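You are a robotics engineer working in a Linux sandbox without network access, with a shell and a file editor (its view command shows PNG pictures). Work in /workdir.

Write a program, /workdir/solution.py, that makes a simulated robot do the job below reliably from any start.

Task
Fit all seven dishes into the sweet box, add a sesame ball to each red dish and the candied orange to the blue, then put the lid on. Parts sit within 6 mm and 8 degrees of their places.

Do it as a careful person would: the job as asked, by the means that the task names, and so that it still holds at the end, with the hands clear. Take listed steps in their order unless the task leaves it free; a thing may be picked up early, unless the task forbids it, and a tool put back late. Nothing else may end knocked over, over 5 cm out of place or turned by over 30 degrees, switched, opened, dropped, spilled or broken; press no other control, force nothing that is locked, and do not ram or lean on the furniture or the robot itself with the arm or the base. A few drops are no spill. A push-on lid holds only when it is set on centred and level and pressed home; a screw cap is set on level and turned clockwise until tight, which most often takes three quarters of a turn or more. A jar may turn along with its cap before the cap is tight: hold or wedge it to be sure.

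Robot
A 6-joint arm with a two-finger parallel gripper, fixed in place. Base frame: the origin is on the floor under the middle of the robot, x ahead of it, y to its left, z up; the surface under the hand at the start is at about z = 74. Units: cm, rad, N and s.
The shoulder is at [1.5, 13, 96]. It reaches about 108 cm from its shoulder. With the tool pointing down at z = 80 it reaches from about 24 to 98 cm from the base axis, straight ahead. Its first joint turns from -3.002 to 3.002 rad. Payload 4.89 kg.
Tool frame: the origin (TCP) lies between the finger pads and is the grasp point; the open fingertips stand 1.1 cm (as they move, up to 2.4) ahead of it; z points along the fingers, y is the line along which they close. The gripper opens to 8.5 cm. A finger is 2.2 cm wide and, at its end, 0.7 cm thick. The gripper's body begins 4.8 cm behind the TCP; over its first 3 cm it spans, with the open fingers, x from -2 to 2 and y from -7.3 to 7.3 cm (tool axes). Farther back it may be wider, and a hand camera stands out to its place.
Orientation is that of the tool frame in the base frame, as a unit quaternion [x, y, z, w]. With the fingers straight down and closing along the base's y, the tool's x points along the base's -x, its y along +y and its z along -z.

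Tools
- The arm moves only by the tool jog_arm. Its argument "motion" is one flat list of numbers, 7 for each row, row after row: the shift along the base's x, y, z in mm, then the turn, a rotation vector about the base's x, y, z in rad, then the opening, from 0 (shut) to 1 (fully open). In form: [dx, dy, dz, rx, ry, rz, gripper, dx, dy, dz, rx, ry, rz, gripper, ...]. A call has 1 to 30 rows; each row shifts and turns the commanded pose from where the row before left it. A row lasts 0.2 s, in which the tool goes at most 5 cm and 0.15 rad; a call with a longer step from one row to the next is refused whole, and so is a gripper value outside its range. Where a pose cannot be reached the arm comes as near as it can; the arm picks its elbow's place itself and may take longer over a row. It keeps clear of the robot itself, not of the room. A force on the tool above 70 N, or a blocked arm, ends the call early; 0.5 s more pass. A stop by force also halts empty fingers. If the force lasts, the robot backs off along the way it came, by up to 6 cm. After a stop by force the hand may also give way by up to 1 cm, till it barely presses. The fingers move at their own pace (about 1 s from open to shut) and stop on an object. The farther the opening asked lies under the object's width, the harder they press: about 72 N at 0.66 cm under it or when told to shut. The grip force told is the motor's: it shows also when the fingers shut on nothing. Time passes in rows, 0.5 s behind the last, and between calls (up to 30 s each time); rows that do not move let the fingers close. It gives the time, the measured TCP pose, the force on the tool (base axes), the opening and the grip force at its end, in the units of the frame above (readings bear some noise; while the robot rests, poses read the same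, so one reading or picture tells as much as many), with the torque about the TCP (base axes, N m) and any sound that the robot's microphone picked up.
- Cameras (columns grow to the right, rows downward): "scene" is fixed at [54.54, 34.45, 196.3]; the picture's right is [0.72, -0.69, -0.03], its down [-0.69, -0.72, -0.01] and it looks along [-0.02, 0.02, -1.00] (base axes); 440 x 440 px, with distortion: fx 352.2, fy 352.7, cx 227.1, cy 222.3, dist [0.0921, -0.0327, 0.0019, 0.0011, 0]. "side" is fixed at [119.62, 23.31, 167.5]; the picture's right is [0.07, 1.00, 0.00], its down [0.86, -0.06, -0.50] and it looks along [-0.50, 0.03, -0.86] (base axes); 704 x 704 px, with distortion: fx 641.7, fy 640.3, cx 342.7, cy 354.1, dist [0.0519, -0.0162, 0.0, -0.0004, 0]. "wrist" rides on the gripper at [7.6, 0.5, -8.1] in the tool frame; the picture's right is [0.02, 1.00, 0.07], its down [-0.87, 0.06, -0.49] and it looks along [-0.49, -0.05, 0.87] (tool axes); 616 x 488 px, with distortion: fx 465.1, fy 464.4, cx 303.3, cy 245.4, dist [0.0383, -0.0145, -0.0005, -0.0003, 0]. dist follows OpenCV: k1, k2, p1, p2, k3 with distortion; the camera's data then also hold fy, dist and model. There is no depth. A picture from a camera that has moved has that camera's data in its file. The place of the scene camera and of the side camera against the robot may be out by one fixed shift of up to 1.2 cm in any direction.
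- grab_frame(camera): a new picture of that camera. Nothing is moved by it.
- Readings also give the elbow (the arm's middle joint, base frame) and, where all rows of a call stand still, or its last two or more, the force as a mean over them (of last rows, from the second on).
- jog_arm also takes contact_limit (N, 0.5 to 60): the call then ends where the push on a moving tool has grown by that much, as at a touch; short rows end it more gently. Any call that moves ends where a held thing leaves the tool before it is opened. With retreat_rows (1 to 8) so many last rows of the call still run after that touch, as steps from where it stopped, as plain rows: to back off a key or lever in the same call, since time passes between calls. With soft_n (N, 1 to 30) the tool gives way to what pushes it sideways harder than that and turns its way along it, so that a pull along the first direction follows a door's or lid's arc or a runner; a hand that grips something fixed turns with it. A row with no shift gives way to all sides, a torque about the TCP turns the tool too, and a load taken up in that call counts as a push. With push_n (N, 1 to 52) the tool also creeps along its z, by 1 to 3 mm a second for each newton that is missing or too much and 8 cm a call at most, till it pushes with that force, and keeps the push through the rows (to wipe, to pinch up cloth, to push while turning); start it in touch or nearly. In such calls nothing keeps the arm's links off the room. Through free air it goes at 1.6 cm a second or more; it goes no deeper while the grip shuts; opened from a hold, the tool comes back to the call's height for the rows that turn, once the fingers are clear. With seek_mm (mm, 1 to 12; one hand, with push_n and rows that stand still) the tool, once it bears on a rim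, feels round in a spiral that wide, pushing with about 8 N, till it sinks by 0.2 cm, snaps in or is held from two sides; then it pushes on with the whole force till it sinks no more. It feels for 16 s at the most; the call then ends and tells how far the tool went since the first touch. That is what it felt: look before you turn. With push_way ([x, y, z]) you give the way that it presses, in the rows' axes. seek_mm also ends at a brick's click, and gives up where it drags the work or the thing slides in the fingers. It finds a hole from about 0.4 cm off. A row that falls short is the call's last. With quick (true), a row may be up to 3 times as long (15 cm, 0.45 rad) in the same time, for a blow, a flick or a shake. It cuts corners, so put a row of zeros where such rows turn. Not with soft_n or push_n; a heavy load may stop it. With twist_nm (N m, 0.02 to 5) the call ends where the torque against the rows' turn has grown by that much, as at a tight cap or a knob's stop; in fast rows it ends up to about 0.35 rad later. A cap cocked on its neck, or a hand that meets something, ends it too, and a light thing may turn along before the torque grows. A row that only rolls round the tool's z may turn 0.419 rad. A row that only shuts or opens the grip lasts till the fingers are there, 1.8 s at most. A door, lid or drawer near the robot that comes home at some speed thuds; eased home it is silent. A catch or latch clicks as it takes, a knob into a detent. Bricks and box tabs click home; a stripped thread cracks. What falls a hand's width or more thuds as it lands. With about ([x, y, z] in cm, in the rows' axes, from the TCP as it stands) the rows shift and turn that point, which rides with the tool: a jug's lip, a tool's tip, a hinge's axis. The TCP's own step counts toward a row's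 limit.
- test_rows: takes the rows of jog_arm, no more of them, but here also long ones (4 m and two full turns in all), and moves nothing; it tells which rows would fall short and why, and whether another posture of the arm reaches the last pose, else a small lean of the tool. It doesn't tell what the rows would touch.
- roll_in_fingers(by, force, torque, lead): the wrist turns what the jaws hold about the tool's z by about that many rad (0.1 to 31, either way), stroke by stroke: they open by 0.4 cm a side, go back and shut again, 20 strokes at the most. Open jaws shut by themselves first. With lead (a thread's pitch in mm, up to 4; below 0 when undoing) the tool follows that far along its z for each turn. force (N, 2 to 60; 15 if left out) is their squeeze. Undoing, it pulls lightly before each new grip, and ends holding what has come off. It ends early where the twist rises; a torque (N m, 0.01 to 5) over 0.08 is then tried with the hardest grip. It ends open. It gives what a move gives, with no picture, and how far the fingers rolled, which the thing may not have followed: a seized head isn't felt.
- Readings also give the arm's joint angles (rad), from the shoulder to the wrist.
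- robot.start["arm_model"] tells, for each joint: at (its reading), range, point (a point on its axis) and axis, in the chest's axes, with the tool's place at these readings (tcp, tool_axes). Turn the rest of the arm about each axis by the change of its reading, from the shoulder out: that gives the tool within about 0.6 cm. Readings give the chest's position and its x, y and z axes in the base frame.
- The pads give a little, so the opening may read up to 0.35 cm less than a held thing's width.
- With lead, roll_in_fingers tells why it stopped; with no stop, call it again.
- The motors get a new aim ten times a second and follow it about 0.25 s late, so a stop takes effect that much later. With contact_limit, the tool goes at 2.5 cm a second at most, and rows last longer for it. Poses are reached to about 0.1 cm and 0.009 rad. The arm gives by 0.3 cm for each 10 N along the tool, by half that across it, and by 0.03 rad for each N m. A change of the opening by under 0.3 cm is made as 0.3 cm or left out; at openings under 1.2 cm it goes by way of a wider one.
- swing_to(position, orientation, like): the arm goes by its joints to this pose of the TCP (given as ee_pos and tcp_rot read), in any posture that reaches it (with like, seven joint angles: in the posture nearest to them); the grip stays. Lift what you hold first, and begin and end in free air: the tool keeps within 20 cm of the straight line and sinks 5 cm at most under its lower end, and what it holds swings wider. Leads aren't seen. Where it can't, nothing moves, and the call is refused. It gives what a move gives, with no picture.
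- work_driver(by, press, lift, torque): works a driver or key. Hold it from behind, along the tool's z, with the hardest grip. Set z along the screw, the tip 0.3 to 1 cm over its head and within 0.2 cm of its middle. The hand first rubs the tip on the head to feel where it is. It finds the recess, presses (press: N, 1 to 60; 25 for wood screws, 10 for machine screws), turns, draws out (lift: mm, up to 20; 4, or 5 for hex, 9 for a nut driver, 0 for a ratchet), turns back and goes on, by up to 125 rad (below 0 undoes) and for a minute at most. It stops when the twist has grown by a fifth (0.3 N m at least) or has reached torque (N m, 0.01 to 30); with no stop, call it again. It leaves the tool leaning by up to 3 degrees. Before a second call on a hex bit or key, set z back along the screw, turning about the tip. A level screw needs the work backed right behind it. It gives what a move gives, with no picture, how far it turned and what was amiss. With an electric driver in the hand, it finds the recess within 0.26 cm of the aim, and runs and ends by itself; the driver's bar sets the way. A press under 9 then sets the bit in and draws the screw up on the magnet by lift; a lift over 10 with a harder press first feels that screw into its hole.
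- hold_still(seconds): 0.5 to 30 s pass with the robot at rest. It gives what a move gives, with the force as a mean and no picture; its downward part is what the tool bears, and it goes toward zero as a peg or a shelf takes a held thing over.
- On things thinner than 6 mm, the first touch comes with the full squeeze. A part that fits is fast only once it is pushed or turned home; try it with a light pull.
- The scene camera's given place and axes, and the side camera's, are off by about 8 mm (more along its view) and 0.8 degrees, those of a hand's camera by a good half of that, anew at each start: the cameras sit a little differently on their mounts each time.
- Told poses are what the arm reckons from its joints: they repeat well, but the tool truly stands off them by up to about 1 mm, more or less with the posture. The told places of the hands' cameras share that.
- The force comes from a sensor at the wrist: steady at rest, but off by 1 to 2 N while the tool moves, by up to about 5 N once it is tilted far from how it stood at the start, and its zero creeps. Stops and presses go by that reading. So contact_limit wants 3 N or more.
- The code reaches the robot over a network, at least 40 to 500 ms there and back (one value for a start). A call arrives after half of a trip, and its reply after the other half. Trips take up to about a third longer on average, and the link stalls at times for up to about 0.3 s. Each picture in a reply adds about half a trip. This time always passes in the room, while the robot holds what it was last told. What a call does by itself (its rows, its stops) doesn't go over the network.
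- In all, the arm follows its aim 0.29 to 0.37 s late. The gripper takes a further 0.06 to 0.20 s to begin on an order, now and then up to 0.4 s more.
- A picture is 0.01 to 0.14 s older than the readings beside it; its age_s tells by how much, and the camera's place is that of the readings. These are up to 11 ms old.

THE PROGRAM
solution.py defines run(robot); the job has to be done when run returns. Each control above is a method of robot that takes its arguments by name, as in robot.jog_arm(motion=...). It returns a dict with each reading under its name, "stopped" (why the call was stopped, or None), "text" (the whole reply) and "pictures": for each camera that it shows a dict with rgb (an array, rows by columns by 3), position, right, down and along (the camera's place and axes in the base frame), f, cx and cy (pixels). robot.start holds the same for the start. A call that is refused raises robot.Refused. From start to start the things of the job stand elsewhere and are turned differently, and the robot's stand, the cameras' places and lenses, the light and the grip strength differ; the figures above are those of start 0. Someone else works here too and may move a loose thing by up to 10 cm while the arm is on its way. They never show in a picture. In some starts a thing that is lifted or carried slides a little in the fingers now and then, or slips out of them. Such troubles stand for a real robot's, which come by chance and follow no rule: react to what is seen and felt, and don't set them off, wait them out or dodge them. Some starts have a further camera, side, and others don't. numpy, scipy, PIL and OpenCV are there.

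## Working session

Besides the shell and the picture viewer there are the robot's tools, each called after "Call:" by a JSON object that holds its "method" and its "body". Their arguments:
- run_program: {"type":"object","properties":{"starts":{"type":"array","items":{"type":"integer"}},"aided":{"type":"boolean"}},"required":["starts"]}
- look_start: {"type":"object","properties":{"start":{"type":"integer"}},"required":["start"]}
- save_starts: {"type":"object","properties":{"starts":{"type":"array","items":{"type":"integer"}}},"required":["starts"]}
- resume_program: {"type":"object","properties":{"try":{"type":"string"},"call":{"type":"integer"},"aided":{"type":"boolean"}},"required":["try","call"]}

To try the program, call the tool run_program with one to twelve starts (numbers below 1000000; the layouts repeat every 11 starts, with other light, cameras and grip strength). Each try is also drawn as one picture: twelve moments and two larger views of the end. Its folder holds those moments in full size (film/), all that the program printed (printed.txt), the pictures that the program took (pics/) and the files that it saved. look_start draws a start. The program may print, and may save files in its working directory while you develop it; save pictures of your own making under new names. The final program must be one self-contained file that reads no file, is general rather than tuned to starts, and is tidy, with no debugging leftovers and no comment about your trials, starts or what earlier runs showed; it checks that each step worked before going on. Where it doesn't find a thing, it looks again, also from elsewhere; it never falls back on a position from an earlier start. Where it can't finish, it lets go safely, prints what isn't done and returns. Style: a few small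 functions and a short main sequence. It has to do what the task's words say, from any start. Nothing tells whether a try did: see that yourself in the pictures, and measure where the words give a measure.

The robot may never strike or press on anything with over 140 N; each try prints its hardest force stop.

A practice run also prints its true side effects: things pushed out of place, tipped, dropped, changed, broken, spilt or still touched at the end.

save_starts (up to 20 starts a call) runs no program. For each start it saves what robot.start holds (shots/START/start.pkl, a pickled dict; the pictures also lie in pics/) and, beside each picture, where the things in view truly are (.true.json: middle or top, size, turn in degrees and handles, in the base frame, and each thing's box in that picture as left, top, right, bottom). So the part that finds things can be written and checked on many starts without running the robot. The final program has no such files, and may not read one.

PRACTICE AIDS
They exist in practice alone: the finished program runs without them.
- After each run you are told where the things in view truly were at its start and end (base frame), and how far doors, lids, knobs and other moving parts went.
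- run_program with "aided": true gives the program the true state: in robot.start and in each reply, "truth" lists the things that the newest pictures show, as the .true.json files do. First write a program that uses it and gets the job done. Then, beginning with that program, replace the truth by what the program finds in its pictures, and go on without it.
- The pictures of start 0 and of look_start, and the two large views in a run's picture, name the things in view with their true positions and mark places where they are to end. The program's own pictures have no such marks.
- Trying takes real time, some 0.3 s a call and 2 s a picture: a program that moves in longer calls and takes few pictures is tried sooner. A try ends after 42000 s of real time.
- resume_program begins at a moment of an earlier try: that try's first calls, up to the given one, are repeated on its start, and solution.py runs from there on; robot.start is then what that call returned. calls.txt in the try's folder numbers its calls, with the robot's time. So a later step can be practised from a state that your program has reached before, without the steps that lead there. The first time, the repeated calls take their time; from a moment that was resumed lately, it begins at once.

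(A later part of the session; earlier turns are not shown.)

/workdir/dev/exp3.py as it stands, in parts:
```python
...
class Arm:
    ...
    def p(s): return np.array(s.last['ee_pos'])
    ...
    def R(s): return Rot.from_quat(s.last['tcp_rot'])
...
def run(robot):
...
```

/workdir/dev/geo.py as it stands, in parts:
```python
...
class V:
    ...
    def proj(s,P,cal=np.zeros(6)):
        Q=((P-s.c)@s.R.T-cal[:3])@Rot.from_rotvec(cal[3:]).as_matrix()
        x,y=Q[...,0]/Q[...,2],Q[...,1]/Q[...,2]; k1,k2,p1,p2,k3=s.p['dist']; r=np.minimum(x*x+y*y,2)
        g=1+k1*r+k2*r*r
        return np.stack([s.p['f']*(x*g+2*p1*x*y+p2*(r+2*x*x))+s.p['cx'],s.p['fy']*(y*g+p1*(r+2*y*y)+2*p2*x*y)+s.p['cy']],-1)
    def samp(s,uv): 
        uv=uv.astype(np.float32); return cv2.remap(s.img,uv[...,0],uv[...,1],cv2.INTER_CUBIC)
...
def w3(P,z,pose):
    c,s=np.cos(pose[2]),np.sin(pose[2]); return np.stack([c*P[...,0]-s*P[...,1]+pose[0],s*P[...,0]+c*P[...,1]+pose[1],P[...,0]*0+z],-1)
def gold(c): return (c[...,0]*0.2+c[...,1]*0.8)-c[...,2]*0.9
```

View /workdir/dev/a.png

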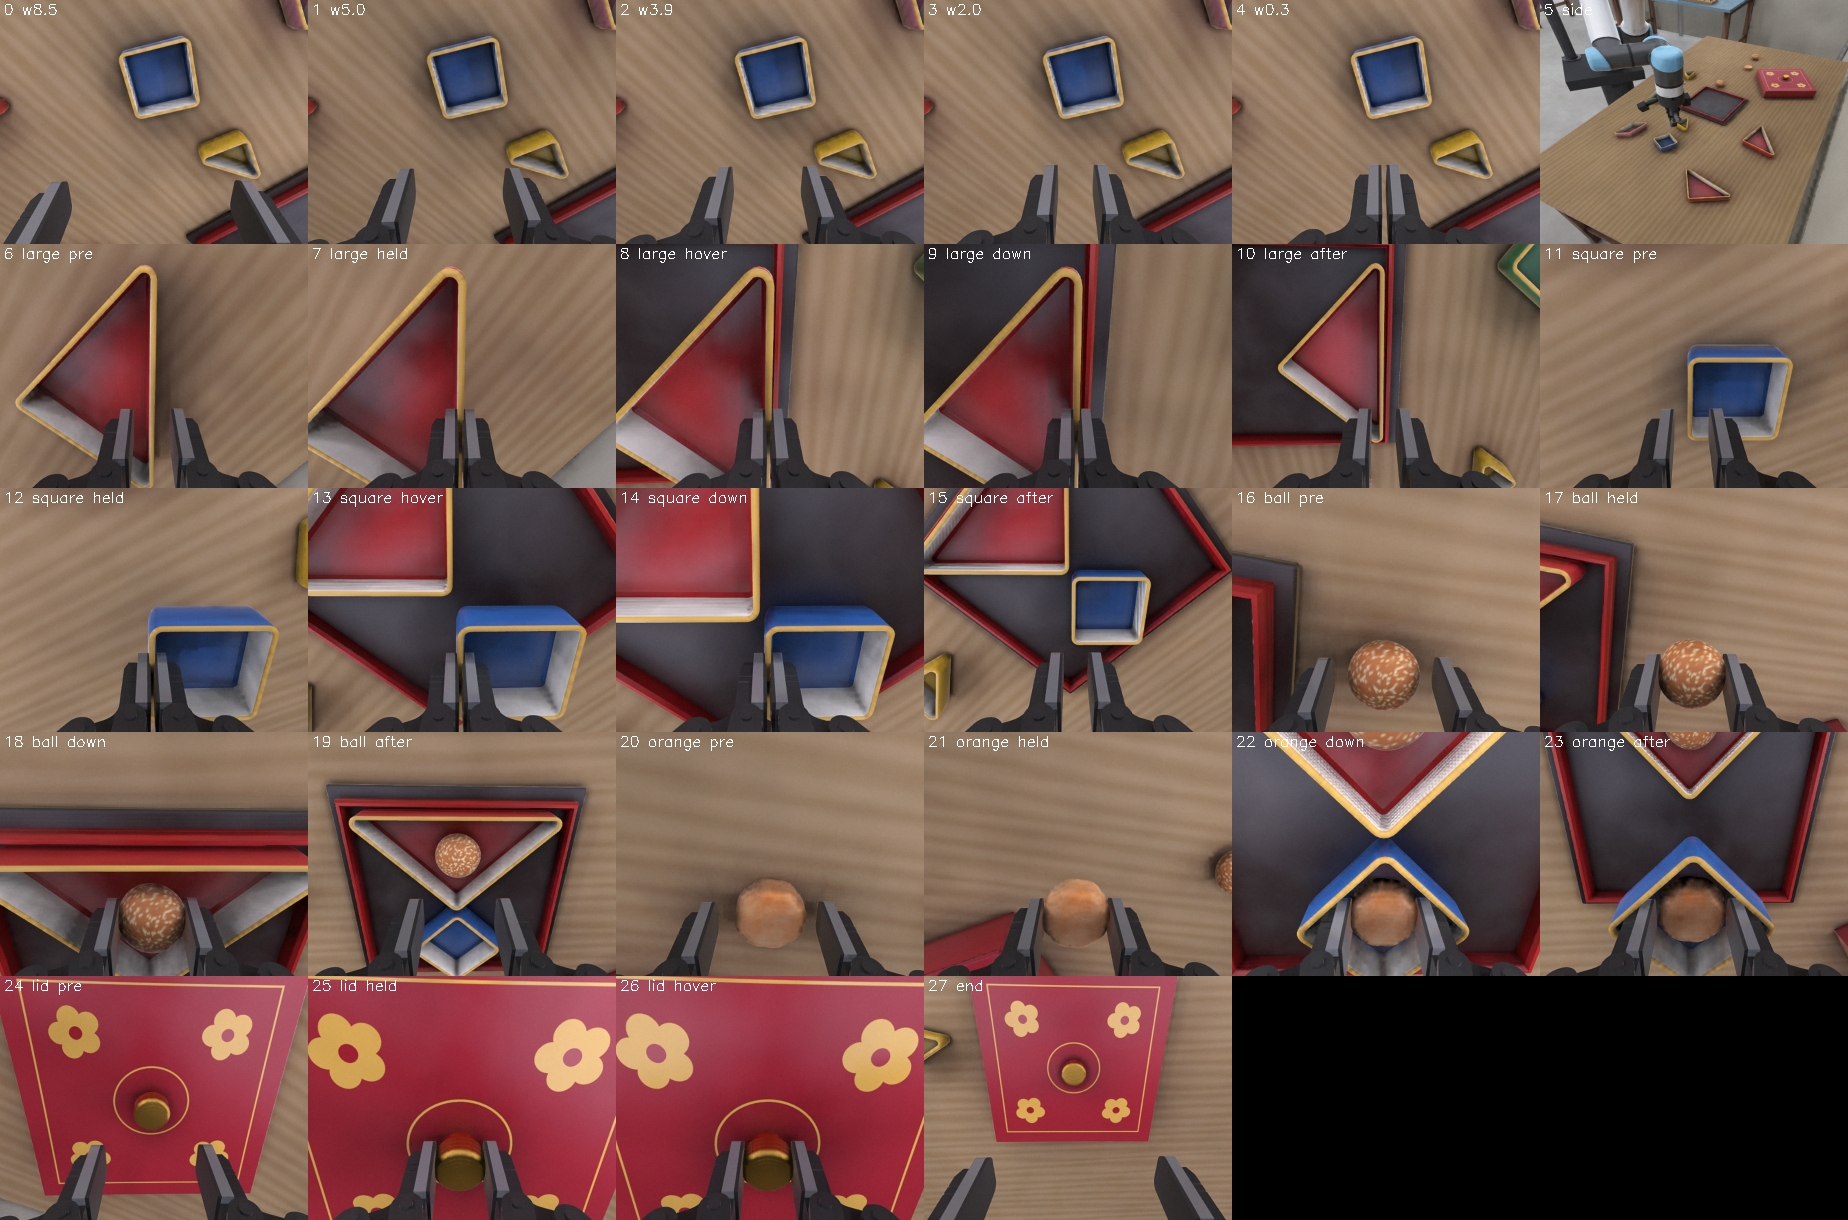

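```bash
cd /workdir/dev && cat > g4.py <<'EOF'
from geo import *
L=pickle.load(open('../runs/008_start1/log.pkl','rb')); cal=np.load('cal1.npy')[:6]
out=[]
for i,x0,w in [(4,1.1,.3),(4,0.6,.3),(1,0.6,5.0)]:
    v=V(L[i]['pictures']['wrist']); R=Rot.from_quat(L[i]['last']['tcp_rot']); p=np.array(L[i]['last']['ee_pos']); w=L[i]['last']['gripper_width']
    Y,Z=np.meshgrid(np.arange(-.5,3,.01)+w/2,np.arange(3,-2,-.01)); P=np.stack([Y*0+x0,Y,Z],-1)@R.as_matrix().T+p
    c=((v.samp(v.proj(P,cal)).clip(0,255)/255)**.6*255).astype(np.uint8)[:500,:,::-1].copy(); c[::100,:]=255; c[:,50::100]=255; out.append(c)
im=L[20]['pictures']['wrist']['rgb'][250:460,200:420,::-1]; out.append(cv2.resize(im,(524,500),interpolation=cv2.INTER_CUBIC))
im=L[5]['pictures']['side']['rgb'][200:390,220:360,::-1]; out.append(cv2.resize(((im/255)**.6*255).astype(np.uint8),(368,500),interpolation=cv2.INTER_CUBIC))
cv2.imwrite('a.png',np.hstack(out))
for i in range(20):
    d=pickle.load(open(f'../shots/{i}/start.pkl','rb')); w=d['pictures']['wrist']; R=Rot.from_quat(d['tcp_rot'])
    print(R.inv().apply(w['position']-d['ee_pos']).round(1),R.inv().apply(w['along']).round(2),w['f'],end=' | ' if i%2==0 else '\n')
EOF
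python3 g4.py
```

```text
[ 7.4  0.6 -8.1] [-0.49 -0.05  0.87] 465.1 | [ 8.2 -0.5 -8.2] [-0.42  0.03  0.91] 457.5
[ 8.3  0.7 -8. ] [-0.42  0.04  0.91] 393.8 | [ 7.7  0.4 -7.9] [-0.46 -0.02  0.89] 377.0
[ 8.  -0.4 -8. ] [-0.49  0.01  0.87] 382.1 | [ 8.2 -0.4 -8.2] [-0.42  0.01  0.91] 415.3
[ 8.3 -0.3 -8.2] [-0.4  -0.03  0.91] 457.4 | [ 7.6  0.1 -7.8] [-0.47 -0.01  0.88] 433.2
[ 8.2 -0.4 -7.6] [-0.36  0.02  0.93] 459.8 | [ 8.1  0.3 -7.9] [-0.49 -0.03  0.87] 476.6
[ 7.7  0.5 -7.6] [-0.36 -0.01  0.93] 434.6 | [ 8.5  0.7 -8.2] [-0.44  0.03  0.9 ] 448.2
[ 7.4  0.4 -8. ] [-0.42 -0.04  0.9 ] 389.3 | [ 7.6 -0.1 -7.8] [-0.41 -0.06  0.91] 459.9
[ 8.3 -0.2 -8.1] [-0.4   0.07  0.91] 401.7 | [ 7.3  0.7 -7.7] [-0.37  0.03  0.93] 421.9
[ 8.3  0.5 -8.2] [-0.47 -0.04  0.88] 406.0 | [ 8.5  0.  -8.3] [-0.45  0.01  0.89] 404.3
[ 8.2 -0.3 -7.8] [-0.36 -0.06  0.93] 396.4 | [ 8.  -0.1 -8. ] [-0.41 -0.04  0.91] 378.5
```

View /workdir/dev/a.png

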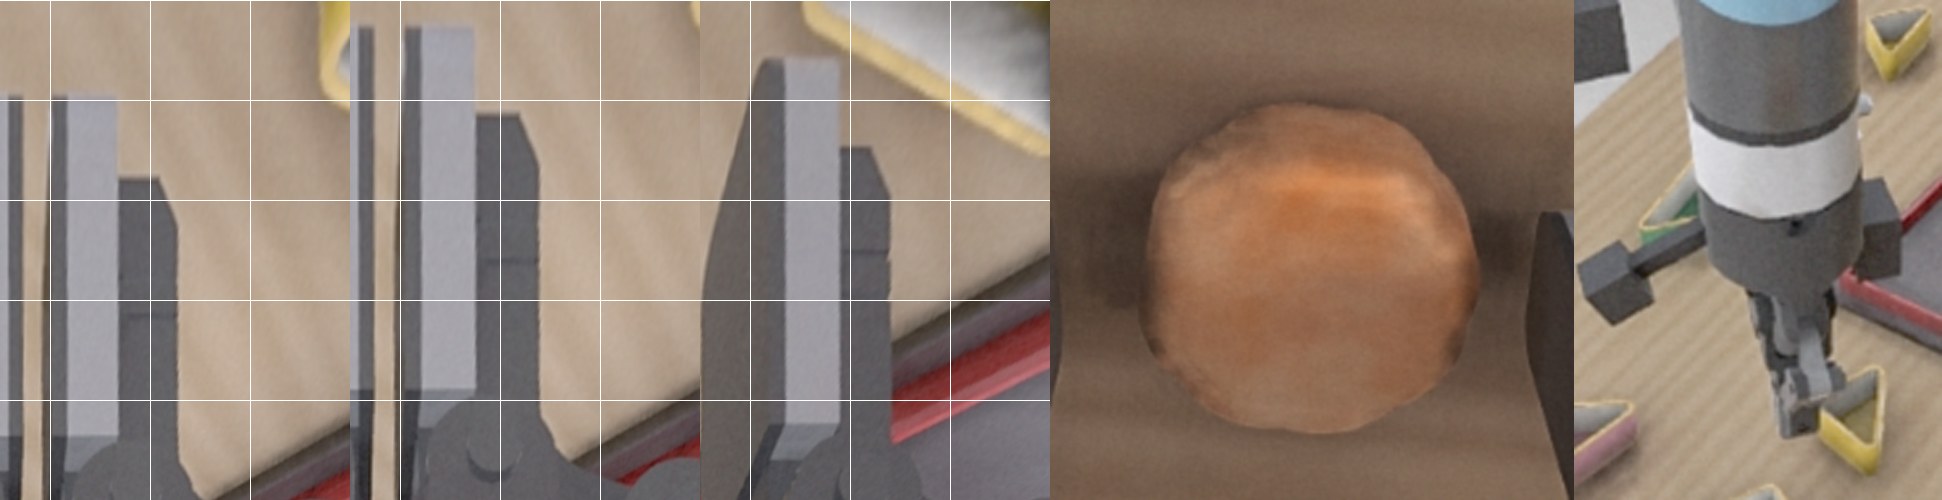

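Call:
{"method": "save_starts", "body": {"starts": [20,21,22,23,24,25,26,27,28,29,30,31,32,33,34,35,36,37,38,39]}}

```text
shots/20: start.pkl, pics/000_scene.true.json, pics/000_wrist.true.json, pics/000_side.true.json
shots/21: start.pkl, pics/000_scene.true.json, pics/000_wrist.true.json, pics/000_side.true.json
shots/22: start.pkl, pics/000_scene.true.json, pics/000_wrist.true.json, pics/000_side.true.json
shots/23: start.pkl, pics/000_scene.true.json, pics/000_wrist.true.json, pics/000_side.true.json
shots/24: start.pkl, pics/000_scene.true.json, pics/000_wrist.true.json, pics/000_side.true.json
shots/25: start.pkl, pics/000_scene.true.json, pics/000_wrist.true.json, pics/000_side.true.json
shots/26: start.pkl, pics/000_scene.true.json, pics/000_wrist.true.json, pics/000_side.true.json
shots/27: start.pkl, pics/000_scene.true.json, pics/000_wrist.true.json, pics/000_side.true.json
shots/28: start.pkl, pics/000_scene.true.json, pics/000_wrist.true.json, pics/000_side.true.json
shots/29: start.pkl, pics/000_scene.true.json, pics/000_wrist.true.json, pics/000_side.true.json
shots/30: start.pkl, pics/000_scene.true.json, pics/000_wrist.true.json, pics/000_side.true.json
shots/31: start.pkl, pics/000_scene.true.json, pics/000_wrist.true.json, pics/000_side.true.json
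shots/32: start.pkl, pics/000_scene.true.json, pics/000_wrist.true.json, pics/000_side.true.json
shots/33: start.pkl, pics/000_scene.true.json, pics/000_wrist.true.json, pics/000_side.true.json
shots/34: start.pkl, pics/000_scene.true.json, pics/000_wrist.true.json, pics/000_side.true.json
shots/35: start.pkl, pics/000_scene.true.json, pics/000_wrist.true.json, pics/000_side.true.json
shots/36: start.pkl, pics/000_scene.true.json, pics/000_wrist.true.json, pics/000_side.true.json
shots/37: start.pkl, pics/000_scene.true.json, pics/000_wrist.true.json, pics/000_side.true.json
shots/38: start.pkl, pics/000_scene.true.json, pics/000_wrist.true.json, pics/000_side.true.json
shots/39: start.pkl, pics/000_scene.true.json, pics/000_wrist.true.json, pics/000_side.true.json
```

```bash
cd /workdir/dev && cat > g5.py <<'EOF'
from geo import *
L=pickle.load(open('../runs/004_start1/log.pkl','rb')); cal=np.load('cal1.npy')[:6]
L2=pickle.load(open('../runs/008_start1/log.pkl','rb'))
out=[]
for l in [L[37],L2[24]]:
    v=V(l['pictures']['wrist']); a=np.arange(-11,11,.03)
    P=np.stack(np.meshgrid(a,a),-1)
    c=v.samp(v.proj(w3(P,74.89+4.78,[47.536,69.2,-1.9344]),cal)); g=gold(c); m=(g>30).astype(np.uint8)
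    cs,h=cv2.findContours(m,cv2.RETR_LIST,cv2.CHAIN_APPROX_NONE)
    for k in cs:
        if len(k)<40: continue
        M=cv2.moments(k); ce=np.array([M['m10'],M['m01']])/M['m00']; d=(k[:,0]-ce)*.03; r=np.hypot(*d.T); ph=np.angle((r*np.exp(5j*np.arctan2(d[:,1],d[:,0]))).sum()-r.mean()*np.exp(5j*np.arctan2(d[:,1],d[:,0])).sum())/5
        s=''
        if 1.3<r.max()<1.8 and r.min()>.8:
            an=(np.arctan2(d[:,1],d[:,0])-ph+np.pi/5)%(2*np.pi/5)-np.pi/5; s=least_squares(lambda x:np.hypot(r*np.cos(an)-x[0],r*np.sin(an))-x[1],[.9,.6],loss='soft_l1',f_scale=.02).x.round(3)
        print((ce*.03-11).round(2),r.min().round(2),r.mean().round(2),r.max().round(2),np.degrees(ph).round(),s)
    out.append(c.clip(0,255).astype(np.uint8)[:,:,::-1]); print()
cv2.imwrite('a.png',cv2.resize(np.hstack(out),None,fx=.6,fy=.6))
EOF
python3 g5.py
```

```text
[ 4.36 10.94] 0.01 0.17 0.31 23.0 
[-3.17 10.94] 0.05 0.24 0.54 32.0 
[-1.49 10.9 ] 0.06 0.34 0.7 7.0 
[ 1.06 10.88] 0.03 0.87 1.8 26.0 
[ 6.69 10.91] 0.04 0.85 1.63 34.0 
[10.48 10.65] 0.08 0.7 1.38 12.0 
[-5.61  5.53] 0.36 0.38 0.41 -26.0 
[5.53 5.5 ] 0.39 0.41 0.43 13.0 
[5.52 5.51] 1.45 1.79 1.97 19.0 
[-5.63  5.54] 1.53 1.82 2.01 -31.0 
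[-0.93  0.07] 1.43 1.57 1.79 -13.0 [0.343 1.245]
[-0.05 -0.06] 2.94 2.96 2.98 31.0 
[-0.06 -0.06] 3.21 3.23 3.26 2.0 
[-5.64 -5.62] 0.36 0.38 0.4 -21.0 
[ 5.51 -5.65] 0.42 0.43 0.45 9.0 
[ 5.49 -5.64] 1.46 1.78 1.96 19.0 
[-5.65 -5.61] 1.52 1.82 2.02 -31.0 
[-0.02 -0.06] 8.7 10.0 12.3 27.0 
[-0.09 -0.06] 8.98 10.31 12.66 -31.0 
[10.54 -3.02] 0.05 5.78 12.51 26.0 
[  6.8  -10.95] 0.04 0.38 0.77 -16.0 
[  4.44 -10.93] 0.03 0.85 1.64 12.0 
[  0.12 -10.88] 0.1 1.25 2.6 1.0 
[ -3.4  -10.91] 0.01 0.27 0.55 -28.0 
[-9.74  0.23] 0.9 7.82 12.54 -1.0 

[-4.68 10.93] 0.03 0.18 0.38 28.0 
[-2.45 10.93] 0.03 0.13 0.27 -2.0 
[-3.88 10.9 ] 0.01 0.19 0.35 12.0 
[ 4.46 10.87] 0.03 0.44 0.9 -21.0 
[ 0.6  10.87] 0.1 1.06 2.06 4.0 
[-9.38 10.59] 0.05 1.41 2.73 8.0 
[5.54 5.49] 0.44 0.45 0.47 31.0 
[-4.84  6.17] 0.6 1.19 2.01 2.0 
[5.52 5.5 ] 1.41 1.75 1.94 19.0 
[-5.9   3.89] 0.2 0.44 0.71 17.0 
[-1.05 -0.16] 1.48 1.62 1.88 -1.0 
[-0.06 -0.08] 2.98 3.01 3.03 -12.0 
[-0.07 -0.09] 3.18 3.2 3.23 16.0 
[-8.94 -0.28] 0.14 2.37 4.67 20.0 
[-10.84  -0.38] 0.16 2.63 5.16 14.0 
[ 5.51 -5.68] 0.45 0.46 0.48 29.0 
[ 5.5  -5.68] 1.4 1.74 1.94 19.0 
[-5.07 -5.59] 0.46 1.41 2.26 -13.0 
[2.14 0.09] 6.57 9.71 14.23 1.0 
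[ -2.08 -10.82] 0.11 5.05 10.77 2.0 
```

View /workdir/dev/a.png

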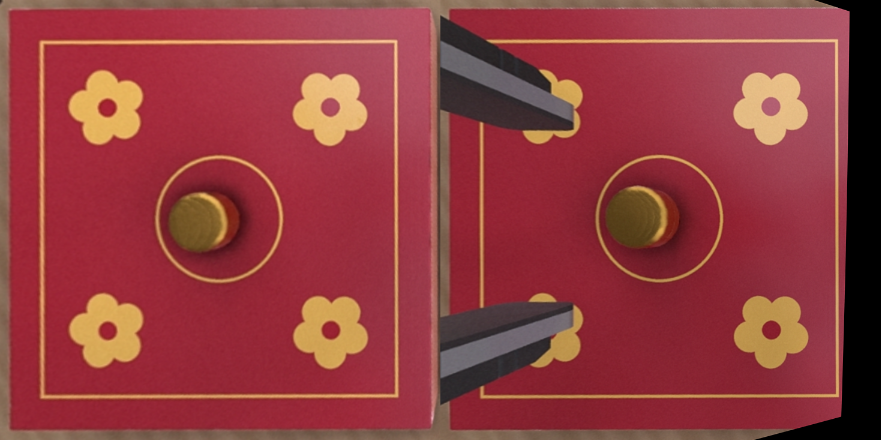

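```bash
mkdir -p /workdir/src && cd /workdir/src && cat > 1_shapes.py <<'EOF'
"""Packs the seven tangram dishes into the sweet box, adds the sweets and puts the lid on.

Lengths are in cm and poses are 4x4 matrices in the base frame. A thing's own frame lies under
its foot. The shapes below are proportions: their size, the table's height and the seat of the
wrist camera are measured anew in every run.
"""
from dataclasses import dataclass
from itertools import product

import cv2
import numpy as np
from scipy.ndimage import gaussian_filter1d
from scipy.spatial.transform import Rotation

inv, norm = np.linalg.inv, np.linalg.norm
QUARTER = np.pi / 2


class Stuck(Exception):
    """A step cannot be done."""


# ---------------------------------------------------------------- poses

def frame(rotation, position):
    pose = np.eye(4)
    pose[:3, :3], pose[:3, 3] = rotation, position
    return pose


def shift(x=0.0, y=0.0, z=0.0):
    return frame(np.eye(3), (x, y, z))


def turn(x=0.0, y=0.0, z=0.0):
    return frame(cv2.Rodrigues(np.array([x, y, z], float))[0], 0)


def apply(pose, points):
    return np.asarray(points) @ pose[:3, :3].T + pose[:3, 3]


def at_height(points, z):
    points = np.asarray(points, float)
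    return np.concatenate([points, np.zeros_like(points[..., :1]) + z], -1)


def yaw_of(pose):
    return np.arctan2(pose[1, 0] - pose[0, 1], pose[0, 0] + pose[1, 1])


def tilt_of(pose):
    return np.arccos(min(1.0, abs(pose[2, 2])))


def apart(a, b):
    return norm(a[:2, 3] - b[:2, 3])


def levelled(pose, z):
    return shift(*pose[:2, 3], z) @ turn(z=yaw_of(pose))


def directions(count):
    angles = np.arange(count) * 2 * np.pi / count
    return np.column_stack([np.cos(angles), np.sin(angles)])


# ---------------------------------------------------------------- shapes

CELL = 4.64                     # a quarter of the side of the finished tangram
WALL_OUT, WALL_IN = 0.08, 0.385  # a dish's wall, measured inward from its tangram tile
DISH_TOP, DISH_FLOOR = 2.97, 0.33
BOX_FLOOR, BOX_RIM = 0.77, 2.05
LID_TOP, KNOB_TOP, KNOB_WIDTH = 4.78, 6.95, 2.75
SWEET_RADIUS, BALL_TOP, ORANGE_TOP = 1.88, 3.33, 1.78

TRIANGLE = np.array([(-1, 0), (1, 0), (0, 1)]) - (0, 2 ** 0.5 - 1)
SQUARE = np.array([(-1, -1), (1, -1), (1, 1), (-1, 1)])
OUTLINE = {
    "large": TRIANGLE * CELL * 2,
    "medium": TRIANGLE * CELL * 2 ** 0.5,
    "small": TRIANGLE * CELL,
    "square": SQUARE * CELL / 2 ** 0.5,
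    "slanted": np.array([(-0.5, -0.5), (1.5, -0.5), (0.5, 0.5), (-1.5, 0.5)]) * CELL,
    "ball": directions(12) * SWEET_RADIUS,
    "orange": directions(12) * SWEET_RADIUS,
    "box": SQUARE * 10.93,
    "lid": SQUARE * 10.55,
}
DISHES, SWEETS = ("large", "medium", "small", "square", "slanted"), ("ball", "orange")
TOP = dict.fromkeys(DISHES, DISH_TOP) | {"ball": BALL_TOP, "orange": ORANGE_TOP, "box": BOX_RIM, "lid": LID_TOP}

GOLD, RED, WARM, GREEN = (0.2, 0.8, -0.9), (1.0, -0.6, -0.4), (1.0, 0.2, -0.6), (0.0, 1.0, -0.3)
CHANNEL = dict.fromkeys(DISHES, GOLD) | dict.fromkeys(SWEETS, WARM) | {"box": RED, "lid": GREEN}


def sides(polygon):
    """Start, direction, outward normal and length of each side."""
    for start, end in zip(polygon, np.roll(polygon, -1, 0)):
        along = (end - start) / norm(end - start)
        yield start, along, np.array([along[1], -along[0]]), norm(end - start)


def inset(polygon, by):
    normals = np.array([side[2] for side in sides(polygon)])
    before = np.roll(normals, 1, 0)
    return polygon - by * (normals + before) / (1 + (normals * before).sum(1, keepdims=True))


def along_sides(polygon, step):
    """Rows of (x, y, normal x, normal y) along a polygon, sparing its corners."""
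    return np.array([[*(start + along * s), *normal] for start, along, normal, length in sides(polygon)
                     for s in np.linspace(0.75, length - 0.75, int(length / step))])


def around(centre, count):
    return np.array([[*centre, *normal] for normal in directions(count)])


def edge(stations, section, sign):
    """An outline: a cross-section of (outward, up) corners, repeated at each station.

    sign tells whether the thing's colour channel rises or falls outward across it.
    """
    section = np.resize(np.array(section, float), (7, 2))
    corners = at_height(stations[:, None, :2] + stations[:, None, 2:] * section[:, :1], section[:, 1:])
    return corners, at_height(sign * stations[:, 2:], 0)


def edges_of(kind):
    if kind in DISHES:
        rim = along_sides(inset(OUTLINE[kind], WALL_IN), 0.35)
        edges = [edge(rim, [(0, DISH_TOP)], 1)]
        if kind != "small":  # a yellow wall does not stand out from its gold rim
            edges.append(edge(rim, [(WALL_IN - WALL_OUT, DISH_TOP)], -1))
    elif kind == "box":
        rim = along_sides(SQUARE * 9.35, 0.6)
        edges = [edge(rim, [(0.15, BOX_RIM), (0, 1.8), (0, BOX_FLOOR)], 1),
                 edge(rim, [(0.57, 1.8), (0.41, BOX_RIM), (0.57, BOX_FLOOR)], -1)]
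    elif kind == "lid":
        line, ring = along_sides(SQUARE * 8.85, 0.7), around((0, 0), 40)
        edges = [edge(line, [(-0.08 * sign, LID_TOP)], sign) for sign in (1, -1)]
        edges += [edge(ring, [(3.1 - 0.08 * sign, LID_TOP)], sign) for sign in (1, -1)]
        edges += [edge(around(flower, 12), [(0.45, LID_TOP)], 1) for flower in SQUARE * 5.58]
    else:
        angles, bulge = np.array([0, 0.3, -0.3, 0.6, -0.6, 1, -1]), 1 if kind == "ball" else 0.25
        section = np.column_stack([SWEET_RADIUS * np.cos(angles) ** bulge, TOP[kind] * (1 + np.sin(angles)) / 2])
        edges = [edge(around((0, 0), 48), section, -1)]
    return [np.concatenate(part) for part in zip(*edges)]


EDGES = {kind: edges_of(kind) for kind in OUTLINE}


@dataclass(eq=False)
class Thing:
    kind: str
    pose: np.ndarray
    size: float
    score: float = 0.0

    def footprint(self):
        return apply(self.pose, at_height(OUTLINE[self.kind] * self.size, 0))[:, :2]

    def corners(self):
        prism = np.vstack([at_height(OUTLINE[self.kind], z) for z in (0, TOP[self.kind])])
        return apply(self.pose, prism * self.size)

    def distance(self, points):
        """From the nearest of the points to the footprint; below 0 inside it."""
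        polygon = self.footprint().astype(np.float32)
        return -max(cv2.pointPolygonTest(polygon, (float(p[0]), float(p[1])), True) for p in np.atleast_2d(points))

    def at(self, pose):
        return Thing(self.kind, pose, self.size, self.score)


EOF
cat > 2_vision.py <<'EOF'
# ---------------------------------------------------------------- pictures

GRID = 4  # cells per cm in the top views that shapes are searched in


def tip_reach(opening):
    """How far the fingertips stand ahead of the TCP."""
    return np.interp(opening, (1.3, 2.5, 3.8, 5.1, 8.5), (2.44, 2.42, 2.3, 2.08, 1.1))


def finger_blocks(opening):
    """Corners of blocks that enclose the fingers and their knuckles, in the tool frame."""
    half, tip = opening / 2, tip_reach(opening)
    spans = [((-1.2, 1.2), (half - 0.1, half + 1.5), (-3, tip + 0.1)), ((-2, 2), (half - 0.2, 7.3), (-4.8, tip - 3.6))]
    return [np.array(list(product(*span))) * (1, side, 1) for span in spans for side in (1, -1)]


class View:
    """A picture with its camera. `seat` is the camera's true pose within its told one."""

    def __init__(self, picture, seat=np.eye(4)):
        self.lens, self.seat = picture, seat
        self.rgb = picture["rgb"].astype(np.float32)
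        self.told = frame(np.column_stack([picture[k] for k in ("right", "down", "along")]), picture["position"])
        self.clear = np.zeros(self.rgb.shape[:2], np.uint8)
        self.clear[3:-3, 3:-3] = 1

    @property
    def pose(self):
        return self.told @ self.seat

    def pixels(self, points):
        """Where points given in the camera's frame lie in the picture."""
        lens, depth = self.lens, np.maximum(points[..., 2], 0.5)
        k1, k2, p1, p2, k3 = lens.get("dist", np.zeros(5))
        x, y = points[..., 0] / depth, points[..., 1] / depth
        r = np.minimum(x * x + y * y, 1.5)
        radial = 1 + r * (k1 + r * (k2 + r * k3)) + 2 * (p1 * y + p2 * x)
        return np.stack([lens["f"] * (x * radial + p2 * r) + lens["cx"],
                         lens.get("fy", lens["f"]) * (y * radial + p1 * r) + lens["cy"]], -1)

    def project(self, points):
        return self.pixels(apply(inv(self.pose), points))

    def shows(self, points):
        return sample(self.clear, self.project(points), cv2.INTER_NEAREST) > 0

    def hide(self, corners):
        hull = cv2.convexHull(np.clip(self.project(corners), -9000, 9000).astype(np.int32))
        cv2.fillConvexPoly(self.clear, hull, 0)

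    def zoom(self, point):
        """Pixels per cm at a point."""
        return self.lens["f"] / norm(point - self.pose[:3, 3])


def sample(image, pixels, how=cv2.INTER_LINEAR):
    grid = pixels.reshape(len(pixels), -1, 2).astype(np.float32)
    return cv2.remap(image, grid, None, how, borderMode=cv2.BORDER_REPLICATE).reshape(pixels.shape[:-1] + image.shape[2:])


def top_view(view, z):
    """The picture laid onto the plane at height z: colours, a mask and each cell's place."""
    coarse = np.mgrid[-60:130:3, -130:130:3].reshape(2, -1).T
    coarse = coarse[view.shows(at_height(coarse, z)) & (norm(coarse, axis=1) < 130)]
    low, high = coarse.min(0) - 3, coarse.max(0) + 3
    places = at_height(np.stack(np.meshgrid(*(np.arange(a, b, 1 / GRID) for a, b in zip(low, high))), -1), z)
    blur = max(0.01, 0.35 * (view.lens["f"] / (view.pose[2, 3] - z) / GRID - 1))
    colours = sample(cv2.GaussianBlur(view.rgb, None, blur), view.project(places), cv2.INTER_CUBIC)
    return colours, view.shows(places), places


def rise_maps(image, valid):
    """For 24 directions: how clearly the image rises that way at or beside each cell, 0 to 100."""
    gx, gy = (cv2.Sobel(image, cv2.CV_32F, *axis, scale=1 / 8) for axis in ((1, 0), (0, 1)))
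    maps = []
    for x, y in directions(24).tolist():
        rise = np.maximum(gx * x + gy * y - 1.5 * abs(gx * y - gy * x) - 2, 0)
        rise = np.where(valid, 100 * rise / (rise + 5), np.float32(20))
        maps.append((0.7 * cv2.dilate(rise, np.ones((3, 3))) + 0.3 * rise).astype(np.uint16))
    return maps


def match(maps, kind, size):
    """Slides and turns a shape's edges over the rise maps: best score and yaw of each cell."""
    corners, normals = EDGES[kind]
    chosen = np.linspace(0, len(normals) - 1, 40).astype(int)
    points, normals = corners[chosen, 0] * size, normals[chosen]
    radius = norm(points[:, :2], axis=1).max()
    pad, (rows, columns) = int(radius * GRID) + 2, maps[0].shape
    maps = [np.pad(rise, pad, constant_values=20) for rise in maps]
    best, best_yaw = np.zeros((rows, columns), np.uint16), np.zeros((rows, columns))
    for yaw in np.arange(0, 2 * np.pi / SYMMETRY[kind], 0.45 / radius):
        offsets = np.rint(apply(turn(z=yaw), points)[:, :2] * GRID).astype(int) + pad
        ways = (apply(turn(z=yaw), normals)[:, :2] @ directions(24).T).argmax(1)
        total = np.zeros_like(best)
        for (x, y), way in zip(offsets, ways):
            total += maps[way][y:y + rows, x:x + columns]
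        best_yaw[total > best] = yaw
        best = np.maximum(best, total)
    return best / (100 * len(points)), best_yaw


def candidates(view, kinds, foot, size, count=3):
    """The best matches in a picture for kinds of things that share a colour channel."""
    z = foot + EDGES[kinds[0]][0][0, 0, 2] * size
    colours, valid, places = top_view(view, z)
    maps, found = rise_maps(colours @ np.float32(CHANNEL[kinds[0]]), valid), []
    for kind in kinds:
        scores, yaws = match(maps, kind, size)
        for _ in range(count):
            cell = np.unravel_index(scores.argmax(), scores.shape)
            found.append(Thing(kind, shift(*places[cell][:2], foot) @ turn(z=yaws[cell]), size, scores[cell]))
            cv2.circle(scores, (int(cell[1]), int(cell[0])), 3 * GRID, 0, -1)
    return sorted(found, key=lambda thing: -thing.score)


def outline_in(view, thing):
    """Where a thing's edges should show, and the direction in which each should rise."""
    corners, normals = EDGES[thing.kind]
    pose = inv(view.pose) @ thing.pose
    pixels = view.pixels(apply(pose, corners * thing.size))
    tangents = np.cross((0, 0, 0.05), normals)
    along = view.pixels(apply(pose, corners[:, 0] * thing.size + tangents)) - pixels[:, 0]
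    across = along[:, ::-1] * (-1, 1) / (norm(along, axis=1, keepdims=True) + 1e-9)
    outermost = np.einsum("nkc,nc->nk", pixels, across).argmin(1)
    return pixels[np.arange(len(pixels)), outermost], across


def find_edges(view, thing, reach):
    """Looks for each edge point within `reach` cm: offsets in pixels, found, in sight."""
    pixels, across = outline_in(view, thing)
    span = max(2.0, reach * view.zoom(thing.pose[:3, 3]))
    steps = np.arange(-span - 2, span + 2.1, 0.5)
    probes = pixels[:, None] + across[:, None] * steps[:, None]
    profiles = sample(view.rgb, probes, cv2.INTER_CUBIC) @ CHANNEL[thing.kind]
    clear = sample(view.clear, probes, cv2.INTER_NEAREST)
    rise = 2 * gaussian_filter1d(profiles, 1.4, axis=1, order=1, mode="nearest") * clear
    peak = (rise * (1 - 0.3 * abs(steps) / span))[:, 3:-3].argmax(1) + 3
    before, top, after = (rise[np.arange(len(peak)), peak + k] for k in (-1, 0, 1))
    offsets = steps[peak] + 0.25 * np.clip((after - before) / np.maximum(2 * top - before - after, 1e-6), -1, 1)
    in_sight = clear[:, abs(steps) < 3].all(1)
    return offsets, in_sight & (top > 3.5) & (top >= before) & (top >= after), in_sight


def agreement(view, thing):
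    """The share of a thing's edge points in sight that the picture confirms, and their number."""
    tolerance = 0.22 if thing.kind in SWEETS else 0.06
    offsets, found, in_sight = find_edges(view, thing, 1.5 * tolerance)
    confirmed = found & (abs(offsets) < max(1.2, tolerance * view.zoom(thing.pose[:3, 3])))
    return confirmed.sum() / max(in_sight.sum(), 16), in_sight.mean()


def align(sightings, spread, reaches):
    """The parameters x for which the (view, thing) pairs of sightings(x) meet the pictures' edges.

    spread tells how far from 0 each parameter is likely to lie.
    """
    x, prior = np.zeros(len(spread)), np.diag(1 / np.square(spread))
    for reach in reaches:
        pairs = sightings(x)
        offsets, found, _ = map(np.concatenate, zip(*(find_edges(*pair, reach) for pair in pairs)))
        pixels, across = map(np.concatenate, zip(*(outline_in(*pair) for pair in pairs)))
        nudged = [np.concatenate([outline_in(*pair)[0] for pair in sightings(x + d)]) for d in 1e-5 * np.eye(len(x))]
        slopes = ((np.array(nudged) - pixels) * across).sum(2).T / 1e-5
        step = np.zeros_like(x)
        for _ in range(8 if found.any() else 0):
            misses = offsets - slopes @ step
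            weights = found / (1 + (misses / max(0.6, 2 * np.median(abs(misses[found])))) ** 2) ** 2
            step = np.linalg.solve(slopes.T * weights @ slopes + prior, slopes.T * weights @ offsets - prior @ x)
        x = x + step
    return x


FLAT = (1, 1, 1e-4, 1e-5, 1e-5, 0.2)  # spreads of x, y, z and the turns about them
FREE = (1, 1, 0.5, 0.1, 0.1, 0.2)


def refine(view, thing, spread=FLAT, pivot=None, reaches=(0.4, 0.25, 0.12, 0.08)):
    """The thing, shifted and turned in the axes of `pivot` to fit the picture, and scored."""
    pivot = thing.pose if pivot is None else pivot

    def moved(x):
        return thing.at(pivot @ shift(*x[:3]) @ turn(*x[3:]) @ inv(pivot) @ thing.pose)

    if thing.kind in SWEETS:
        reaches = np.maximum(reaches, 0.3)
    fitted = moved(align(lambda x: [(view, moved(x))], spread, reaches))
    fitted.score = agreement(view, fitted)[0]
    return fitted


EOF
python3 - <<'EOF'
s=open('1_shapes.py').read()
s=s.replace('\nGOLD, RED','SYMMETRY = {"large": 1, "medium": 1, "small": 1, "square": 4, "slanted": 2, "ball": 36, "orange": 36, "box": 4, "lid": 4}\n\nGOLD, RED')
open('1_shapes.py','w').write(s)
EOF
cat > ../dev/tv.py <<'EOF'
import pickle,json,time,glob,sys
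for f in sorted(glob.glob('/workdir/src/*.py')): exec(compile(open(f).read(),f,'exec'))
np.set_printoptions(suppress=True,precision=3,linewidth=200)
KN={'large dish':'large','medium dish':'medium','small dish':'small','square dish':'square','slanted dish':'slanted','sesame ball':'ball','candied orange':'orange','box lid':'lid','sweet box':'box'}
def truth(i):
    T={}
    for j in range(i%11,40,11):
        for f in glob.glob(f'/workdir/shots/{j}/pics/*.true.json'):
            for x in json.load(open(f))['things']: T[(x['name'],round(x['centre'][0]),round(x['centre'][1]))]=x
    T=list(T.values()); s=[x['size'][0] for x in T if x['name']=='box lid'][0]/21.13; z=T[0]['foot_top_z'][0]; out=[]
    for x in T:
        k=KN[x['name']]; P=shift(*x['centre'][:2],z)@turn(z=np.radians(x['yaw']))
        if len(OUTLINE[k])==3: P=P@shift(y=-x['size'][1]/2-WALL_OUT*s-OUTLINE[k][0,1]*s)
        if not any(o.kind==k and apart(o.pose,P)<1 for o in out): out.append(Thing(k,P,s))
    return out,z,s
EOF
cat > ../dev/t1.py <<'EOF'
from tv import *
for i in range(40):
    d=pickle.load(open(f'../shots/{i}/start.pkl','rb')); v=View(d['pictures']['scene']); T,z,s=truth(i)
    t0=time.time()
    b=max((candidates(v,['box'],74,q,1)[0] for q in np.arange(.94,1.2,.03)),key=lambda t:t.score)
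    tb=[t for t in T if t.kind=='box']
    msg='%d n%d %s box %.2f e%.1f s%.2f/%.2f'%(i,len(T),'side' in d['pictures'],b.score,apart(b.pose,tb[0].pose) if tb else -1,b.size,s)
    C=candidates(v,DISHES,z,s,8)+candidates(v,['ball'],z,s,12)+candidates(v,['lid'],z,s)
    for t in T:
        if t.kind=='box': continue
        k='ball' if t.kind=='orange' else t.kind
        c=[c for c in C if c.kind==k]; r=[j for j,q in enumerate(c) if apart(q.pose,t.pose)<4]
        msg+=' %s:%s'%(t.kind[:2],'%d/%.0f'%(r[0],100*c[r[0]].score) if r else 'X')
    print(msg,'%.1fs'%(time.time()-t0))
EOF
cd ../dev && python3 t1.py
```

```text
0 n12 True box 0.54 e1.2 s1.00/1.00 la:1/27 la:0/32 me:0/27 sm:4/39 sm:0/43 sq:0/31 sl:0/25 ba:7/52 ba:5/58 or:0/77 li:0/50 3.7s
1 n12 True box 0.55 e0.7 s1.00/1.00 la:1/43 la:0/46 me:0/38 sm:X sm:X sq:0/41 sl:0/34 ba:6/58 ba:4/64 or:0/78 li:0/51 3.2s
2 n12 True box 0.57 e0.7 s1.06/1.07 la:1/36 la:0/38 me:0/42 sm:0/55 sm:1/55 sq:0/38 sl:0/37 ba:X ba:7/39 or:0/70 li:0/59 3.4s
3 n12 True box 0.57 e0.6 s1.00/1.01 la:0/39 la:1/37 me:0/42 sm:4/45 sm:0/52 sq:0/49 sl:0/38 ba:6/57 ba:3/68 or:0/84 li:0/67 2.7s
4 n12 True box 0.54 e2.0 s1.09/1.12 la:1/28 la:0/38 me:0/42 sm:4/41 sm:X sq:0/25 sl:0/31 ba:2/61 ba:7/51 or:0/79 li:0/57 4.4s
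5 n12 True box 0.46 e1.8 s1.00/1.01 la:0/41 la:1/32 me:0/39 sm:1/49 sm:0/51 sq:0/40 sl:0/42 ba:1/72 ba:5/68 or:0/83 li:0/60 3.1s
6 n12 True box 0.55 e1.9 s1.03/1.06 la:0/48 la:1/40 me:0/39 sm:X sm:X sq:0/40 sl:0/40 ba:5/54 ba:6/49 or:0/74 li:0/53 3.8s
7 n12 True box 0.62 e0.7 s1.06/1.08 la:0/42 la:1/39 me:0/37 sm:5/46 sm:0/48 sq:0/32 sl:0/38 ba:6/47 ba:7/47 or:0/75 li:0/60 2.4s
8 n11 True box 0.55 e-1.0 s1.09/1.09 la:0/45 la:1/39 me:0/36 sm:X sm:X sq:0/37 sl:0/37 ba:1/65 ba:5/64 or:0/76 li:0/57 3.4s
9 n12 True box 0.69 e0.9 s1.03/1.03 la:1/53 la:0/54 me:0/56 sm:0/66 sm:1/61 sq:0/48 sl:0/47 ba:5/65 ba:6/61 or:0/79 li:0/61 2.4s
10 n11 True box 0.65 e-1.0 s1.12/1.12 la:0/37 la:1/35 me:0/41 sm:0/60 sm:1/50 sq:0/42 sl:0/38 ba:6/56 ba:5/60 or:0/79 li:0/65 3.9s
11 n12 True box 0.50 e1.4 s0.97/1.00 la:1/24 la:0/32 me:0/34 sm:3/40 sm:0/51 sq:0/38 sl:0/27 ba:3/65 ba:1/68 or:0/80 li:0/59 3.5s
12 n12 True box 0.54 e1.2 s1.00/1.00 la:1/34 la:0/35 me:0/35 sm:X sm:X sq:0/36 sl:0/34 ba:6/59 ba:1/69 or:0/70 li:0/59 3.3s
13 n12 True box 0.55 e0.9 s1.06/1.07 la:1/46 la:0/49 me:0/50 sm:X sm:X sq:0/44 sl:0/44 ba:1/66 ba:2/63 or:0/78 li:0/58 2.7s
14 n12 True box 0.54 e1.0 s1.00/1.01 la:1/42 la:0/42 me:0/47 sm:2/46 sm:1/47 sq:0/44 sl:0/44 ba:1/72 ba:2/67 or:0/75 li:0/51 2.9s
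15 n12 True box 0.64 e1.9 s1.12/1.12 la:1/46 la:0/47 me:0/52 sm:0/60 sm:1/57 sq:0/40 sl:0/40 ba:2/70 ba:1/70 or:0/80 li:0/66 4.9s
16 n12 True box 0.59 e2.0 s1.00/1.01 la:1/37 la:0/41 me:0/43 sm:0/51 sm:4/46 sq:0/30 sl:0/39 ba:5/62 ba:4/62 or:0/77 li:0/53 2.8s
17 n12 True box 0.58 e1.1 s1.06/1.06 la:0/39 la:1/32 me:0/34 sm:X sm:X sq:0/38 sl:0/30 ba:5/60 ba:6/53 or:0/81 li:0/61 3.5s
18 n12 True box 0.57 e2.4 s1.06/1.08 la:1/32 la:0/39 me:1/32 sm:X sm:X sq:0/34 sl:0/31 ba:5/58 ba:7/55 or:0/70 li:0/56 3.1s
19 n11 True box 0.60 e-1.0 s1.09/1.09 la:1/39 la:0/42 me:0/40 sm:6/48 sm:X sq:0/34 sl:0/42 ba:1/67 ba:6/56 or:0/71 li:0/64 4.3s
20 n12 True box 0.70 e2.0 s1.00/1.03 la:1/55 la:0/57 me:0/59 sm:0/61 sm:1/57 sq:0/44 sl:0/43 ba:1/78 ba:2/77 or:0/83 li:0/61 2.4s
21 n11 True box 0.62 e-1.0 s1.12/1.12 la:0/43 la:1/39 me:0/36 sm:X sm:4/46 sq:0/42 sl:0/41 ba:6/57 ba:1/66 or:0/83 li:0/55 5.1s
22 n12 True box 0.56 e1.4 s1.00/1.00 la:1/30 la:0/39 me:2/26 sm:2/45 sm:0/50 sq:0/32 sl:0/28 ba:7/54 ba:1/68 or:0/75 li:0/51 4.9s
23 n12 True box 0.60 e1.6 s1.03/1.00 la:0/41 la:1/34 me:0/38 sm:1/49 sm:0/58 sq:0/39 sl:0/29 ba:2/68 ba:1/71 or:0/79 li:0/59 2.4s
24 n12 True box 0.60 e1.8 s1.06/1.07 la:1/44 la:0/46 me:0/49 sm:4/47 sm:7/44 sq:0/41 sl:2/24 ba:6/59 ba:5/62 or:0/78 li:0/62 4.1s
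25 n12 True box 0.55 e0.9 s1.00/1.01 la:1/38 la:0/40 me:0/34 sm:1/52 sm:0/52 sq:0/39 sl:0/32 ba:6/60 ba:4/63 or:0/78 li:0/55 2.2s
26 n12 True box 0.56 e2.1 s1.12/1.12 la:0/49 la:1/44 me:0/43 sm:X sm:4/46 sq:0/42 sl:0/41 ba:5/58 ba:7/51 or:0/76 li:0/54 2.8s
27 n12 True box 0.56 e1.4 s1.00/1.01 la:1/43 la:0/43 me:X sm:1/65 sm:0/67 sq:0/38 sl:0/36 ba:X ba:3/66 or:0/81 li:0/62 2.5s
28 n12 True box 0.49 e1.1 s1.06/1.06 la:X la:6/30 me:2/33 sm:2/42 sm:X sq:0/30 sl:X ba:6/51 ba:7/50 or:0/78 li:0/53 5.0s
29 n12 True box 0.53 e0.7 s1.06/1.08 la:0/42 la:1/33 me:0/38 sm:6/41 sm:X sq:0/48 sl:1/24 ba:6/47 ba:7/43 or:0/74 li:0/64 5.4s
30 n11 True box 0.62 e-1.0 s1.09/1.09 la:0/43 la:1/43 me:0/42 sm:3/48 sm:X sq:0/39 sl:0/43 ba:1/72 ba:2/71 or:0/81 li:0/62 2.7s
31 n12 True box 0.64 e0.5 s1.00/1.03 la:0/48 la:1/43 me:0/39 sm:X sm:0/52 sq:0/36 sl:0/38 ba:5/65 ba:1/71 or:0/79 li:0/60 4.1s
32 n11 True box 0.54 e-1.0 s1.12/1.12 la:0/47 la:1/38 me:0/37 sm:4/45 sm:0/48 sq:0/39 sl:0/41 ba:2/68 ba:1/70 or:0/82 li:0/64 3.2s
33 n12 True box 0.56 e1.5 s1.00/1.00 la:1/34 la:0/38 me:0/36 sm:1/47 sm:0/48 sq:X sl:0/32 ba:X ba:1/69 or:0/81 li:0/56 4.4s
34 n12 True box 0.64 e1.7 s1.03/1.00 la:1/55 la:0/55 me:1/42 sm:2/54 sm:0/58 sq:0/48 sl:0/44 ba:7/54 ba:3/68 or:0/76 li:0/62 2.9s
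35 n12 True box 0.63 e1.9 s1.06/1.07 la:0/44 la:1/42 me:0/46 sm:2/51 sm:0/54 sq:0/41 sl:X ba:6/62 ba:5/66 or:0/79 li:0/68 2.4s
36 n12 True box 0.51 e1.2 s1.00/1.01 la:0/28 la:1/24 me:0/29 sm:0/58 sm:1/47 sq:0/33 sl:0/25 ba:11/30 ba:7/41 or:0/78 li:0/59 3.3s
37 n12 True box 0.67 e2.1 s1.09/1.12 la:1/30 la:0/46 me:0/49 sm:1/53 sm:0/62 sq:0/39 sl:0/43 ba:1/74 ba:2/71 or:0/85 li:0/65 3.6s
38 n12 True box 0.40 e1.2 s1.00/1.01 la:2/29 la:7/27 me:X sm:0/50 sm:X sq:0/28 sl:1/27 ba:7/50 ba:4/64 or:0/76 li:0/45 4.5s
39 n12 True box 0.61 e2.7 s1.06/1.06 la:1/44 la:0/45 me:0/39 sm:1/55 sm:0/57 sq:0/37 sl:0/33 ba:6/47 ba:7/45 or:0/79 li:0/63 3.4s
```

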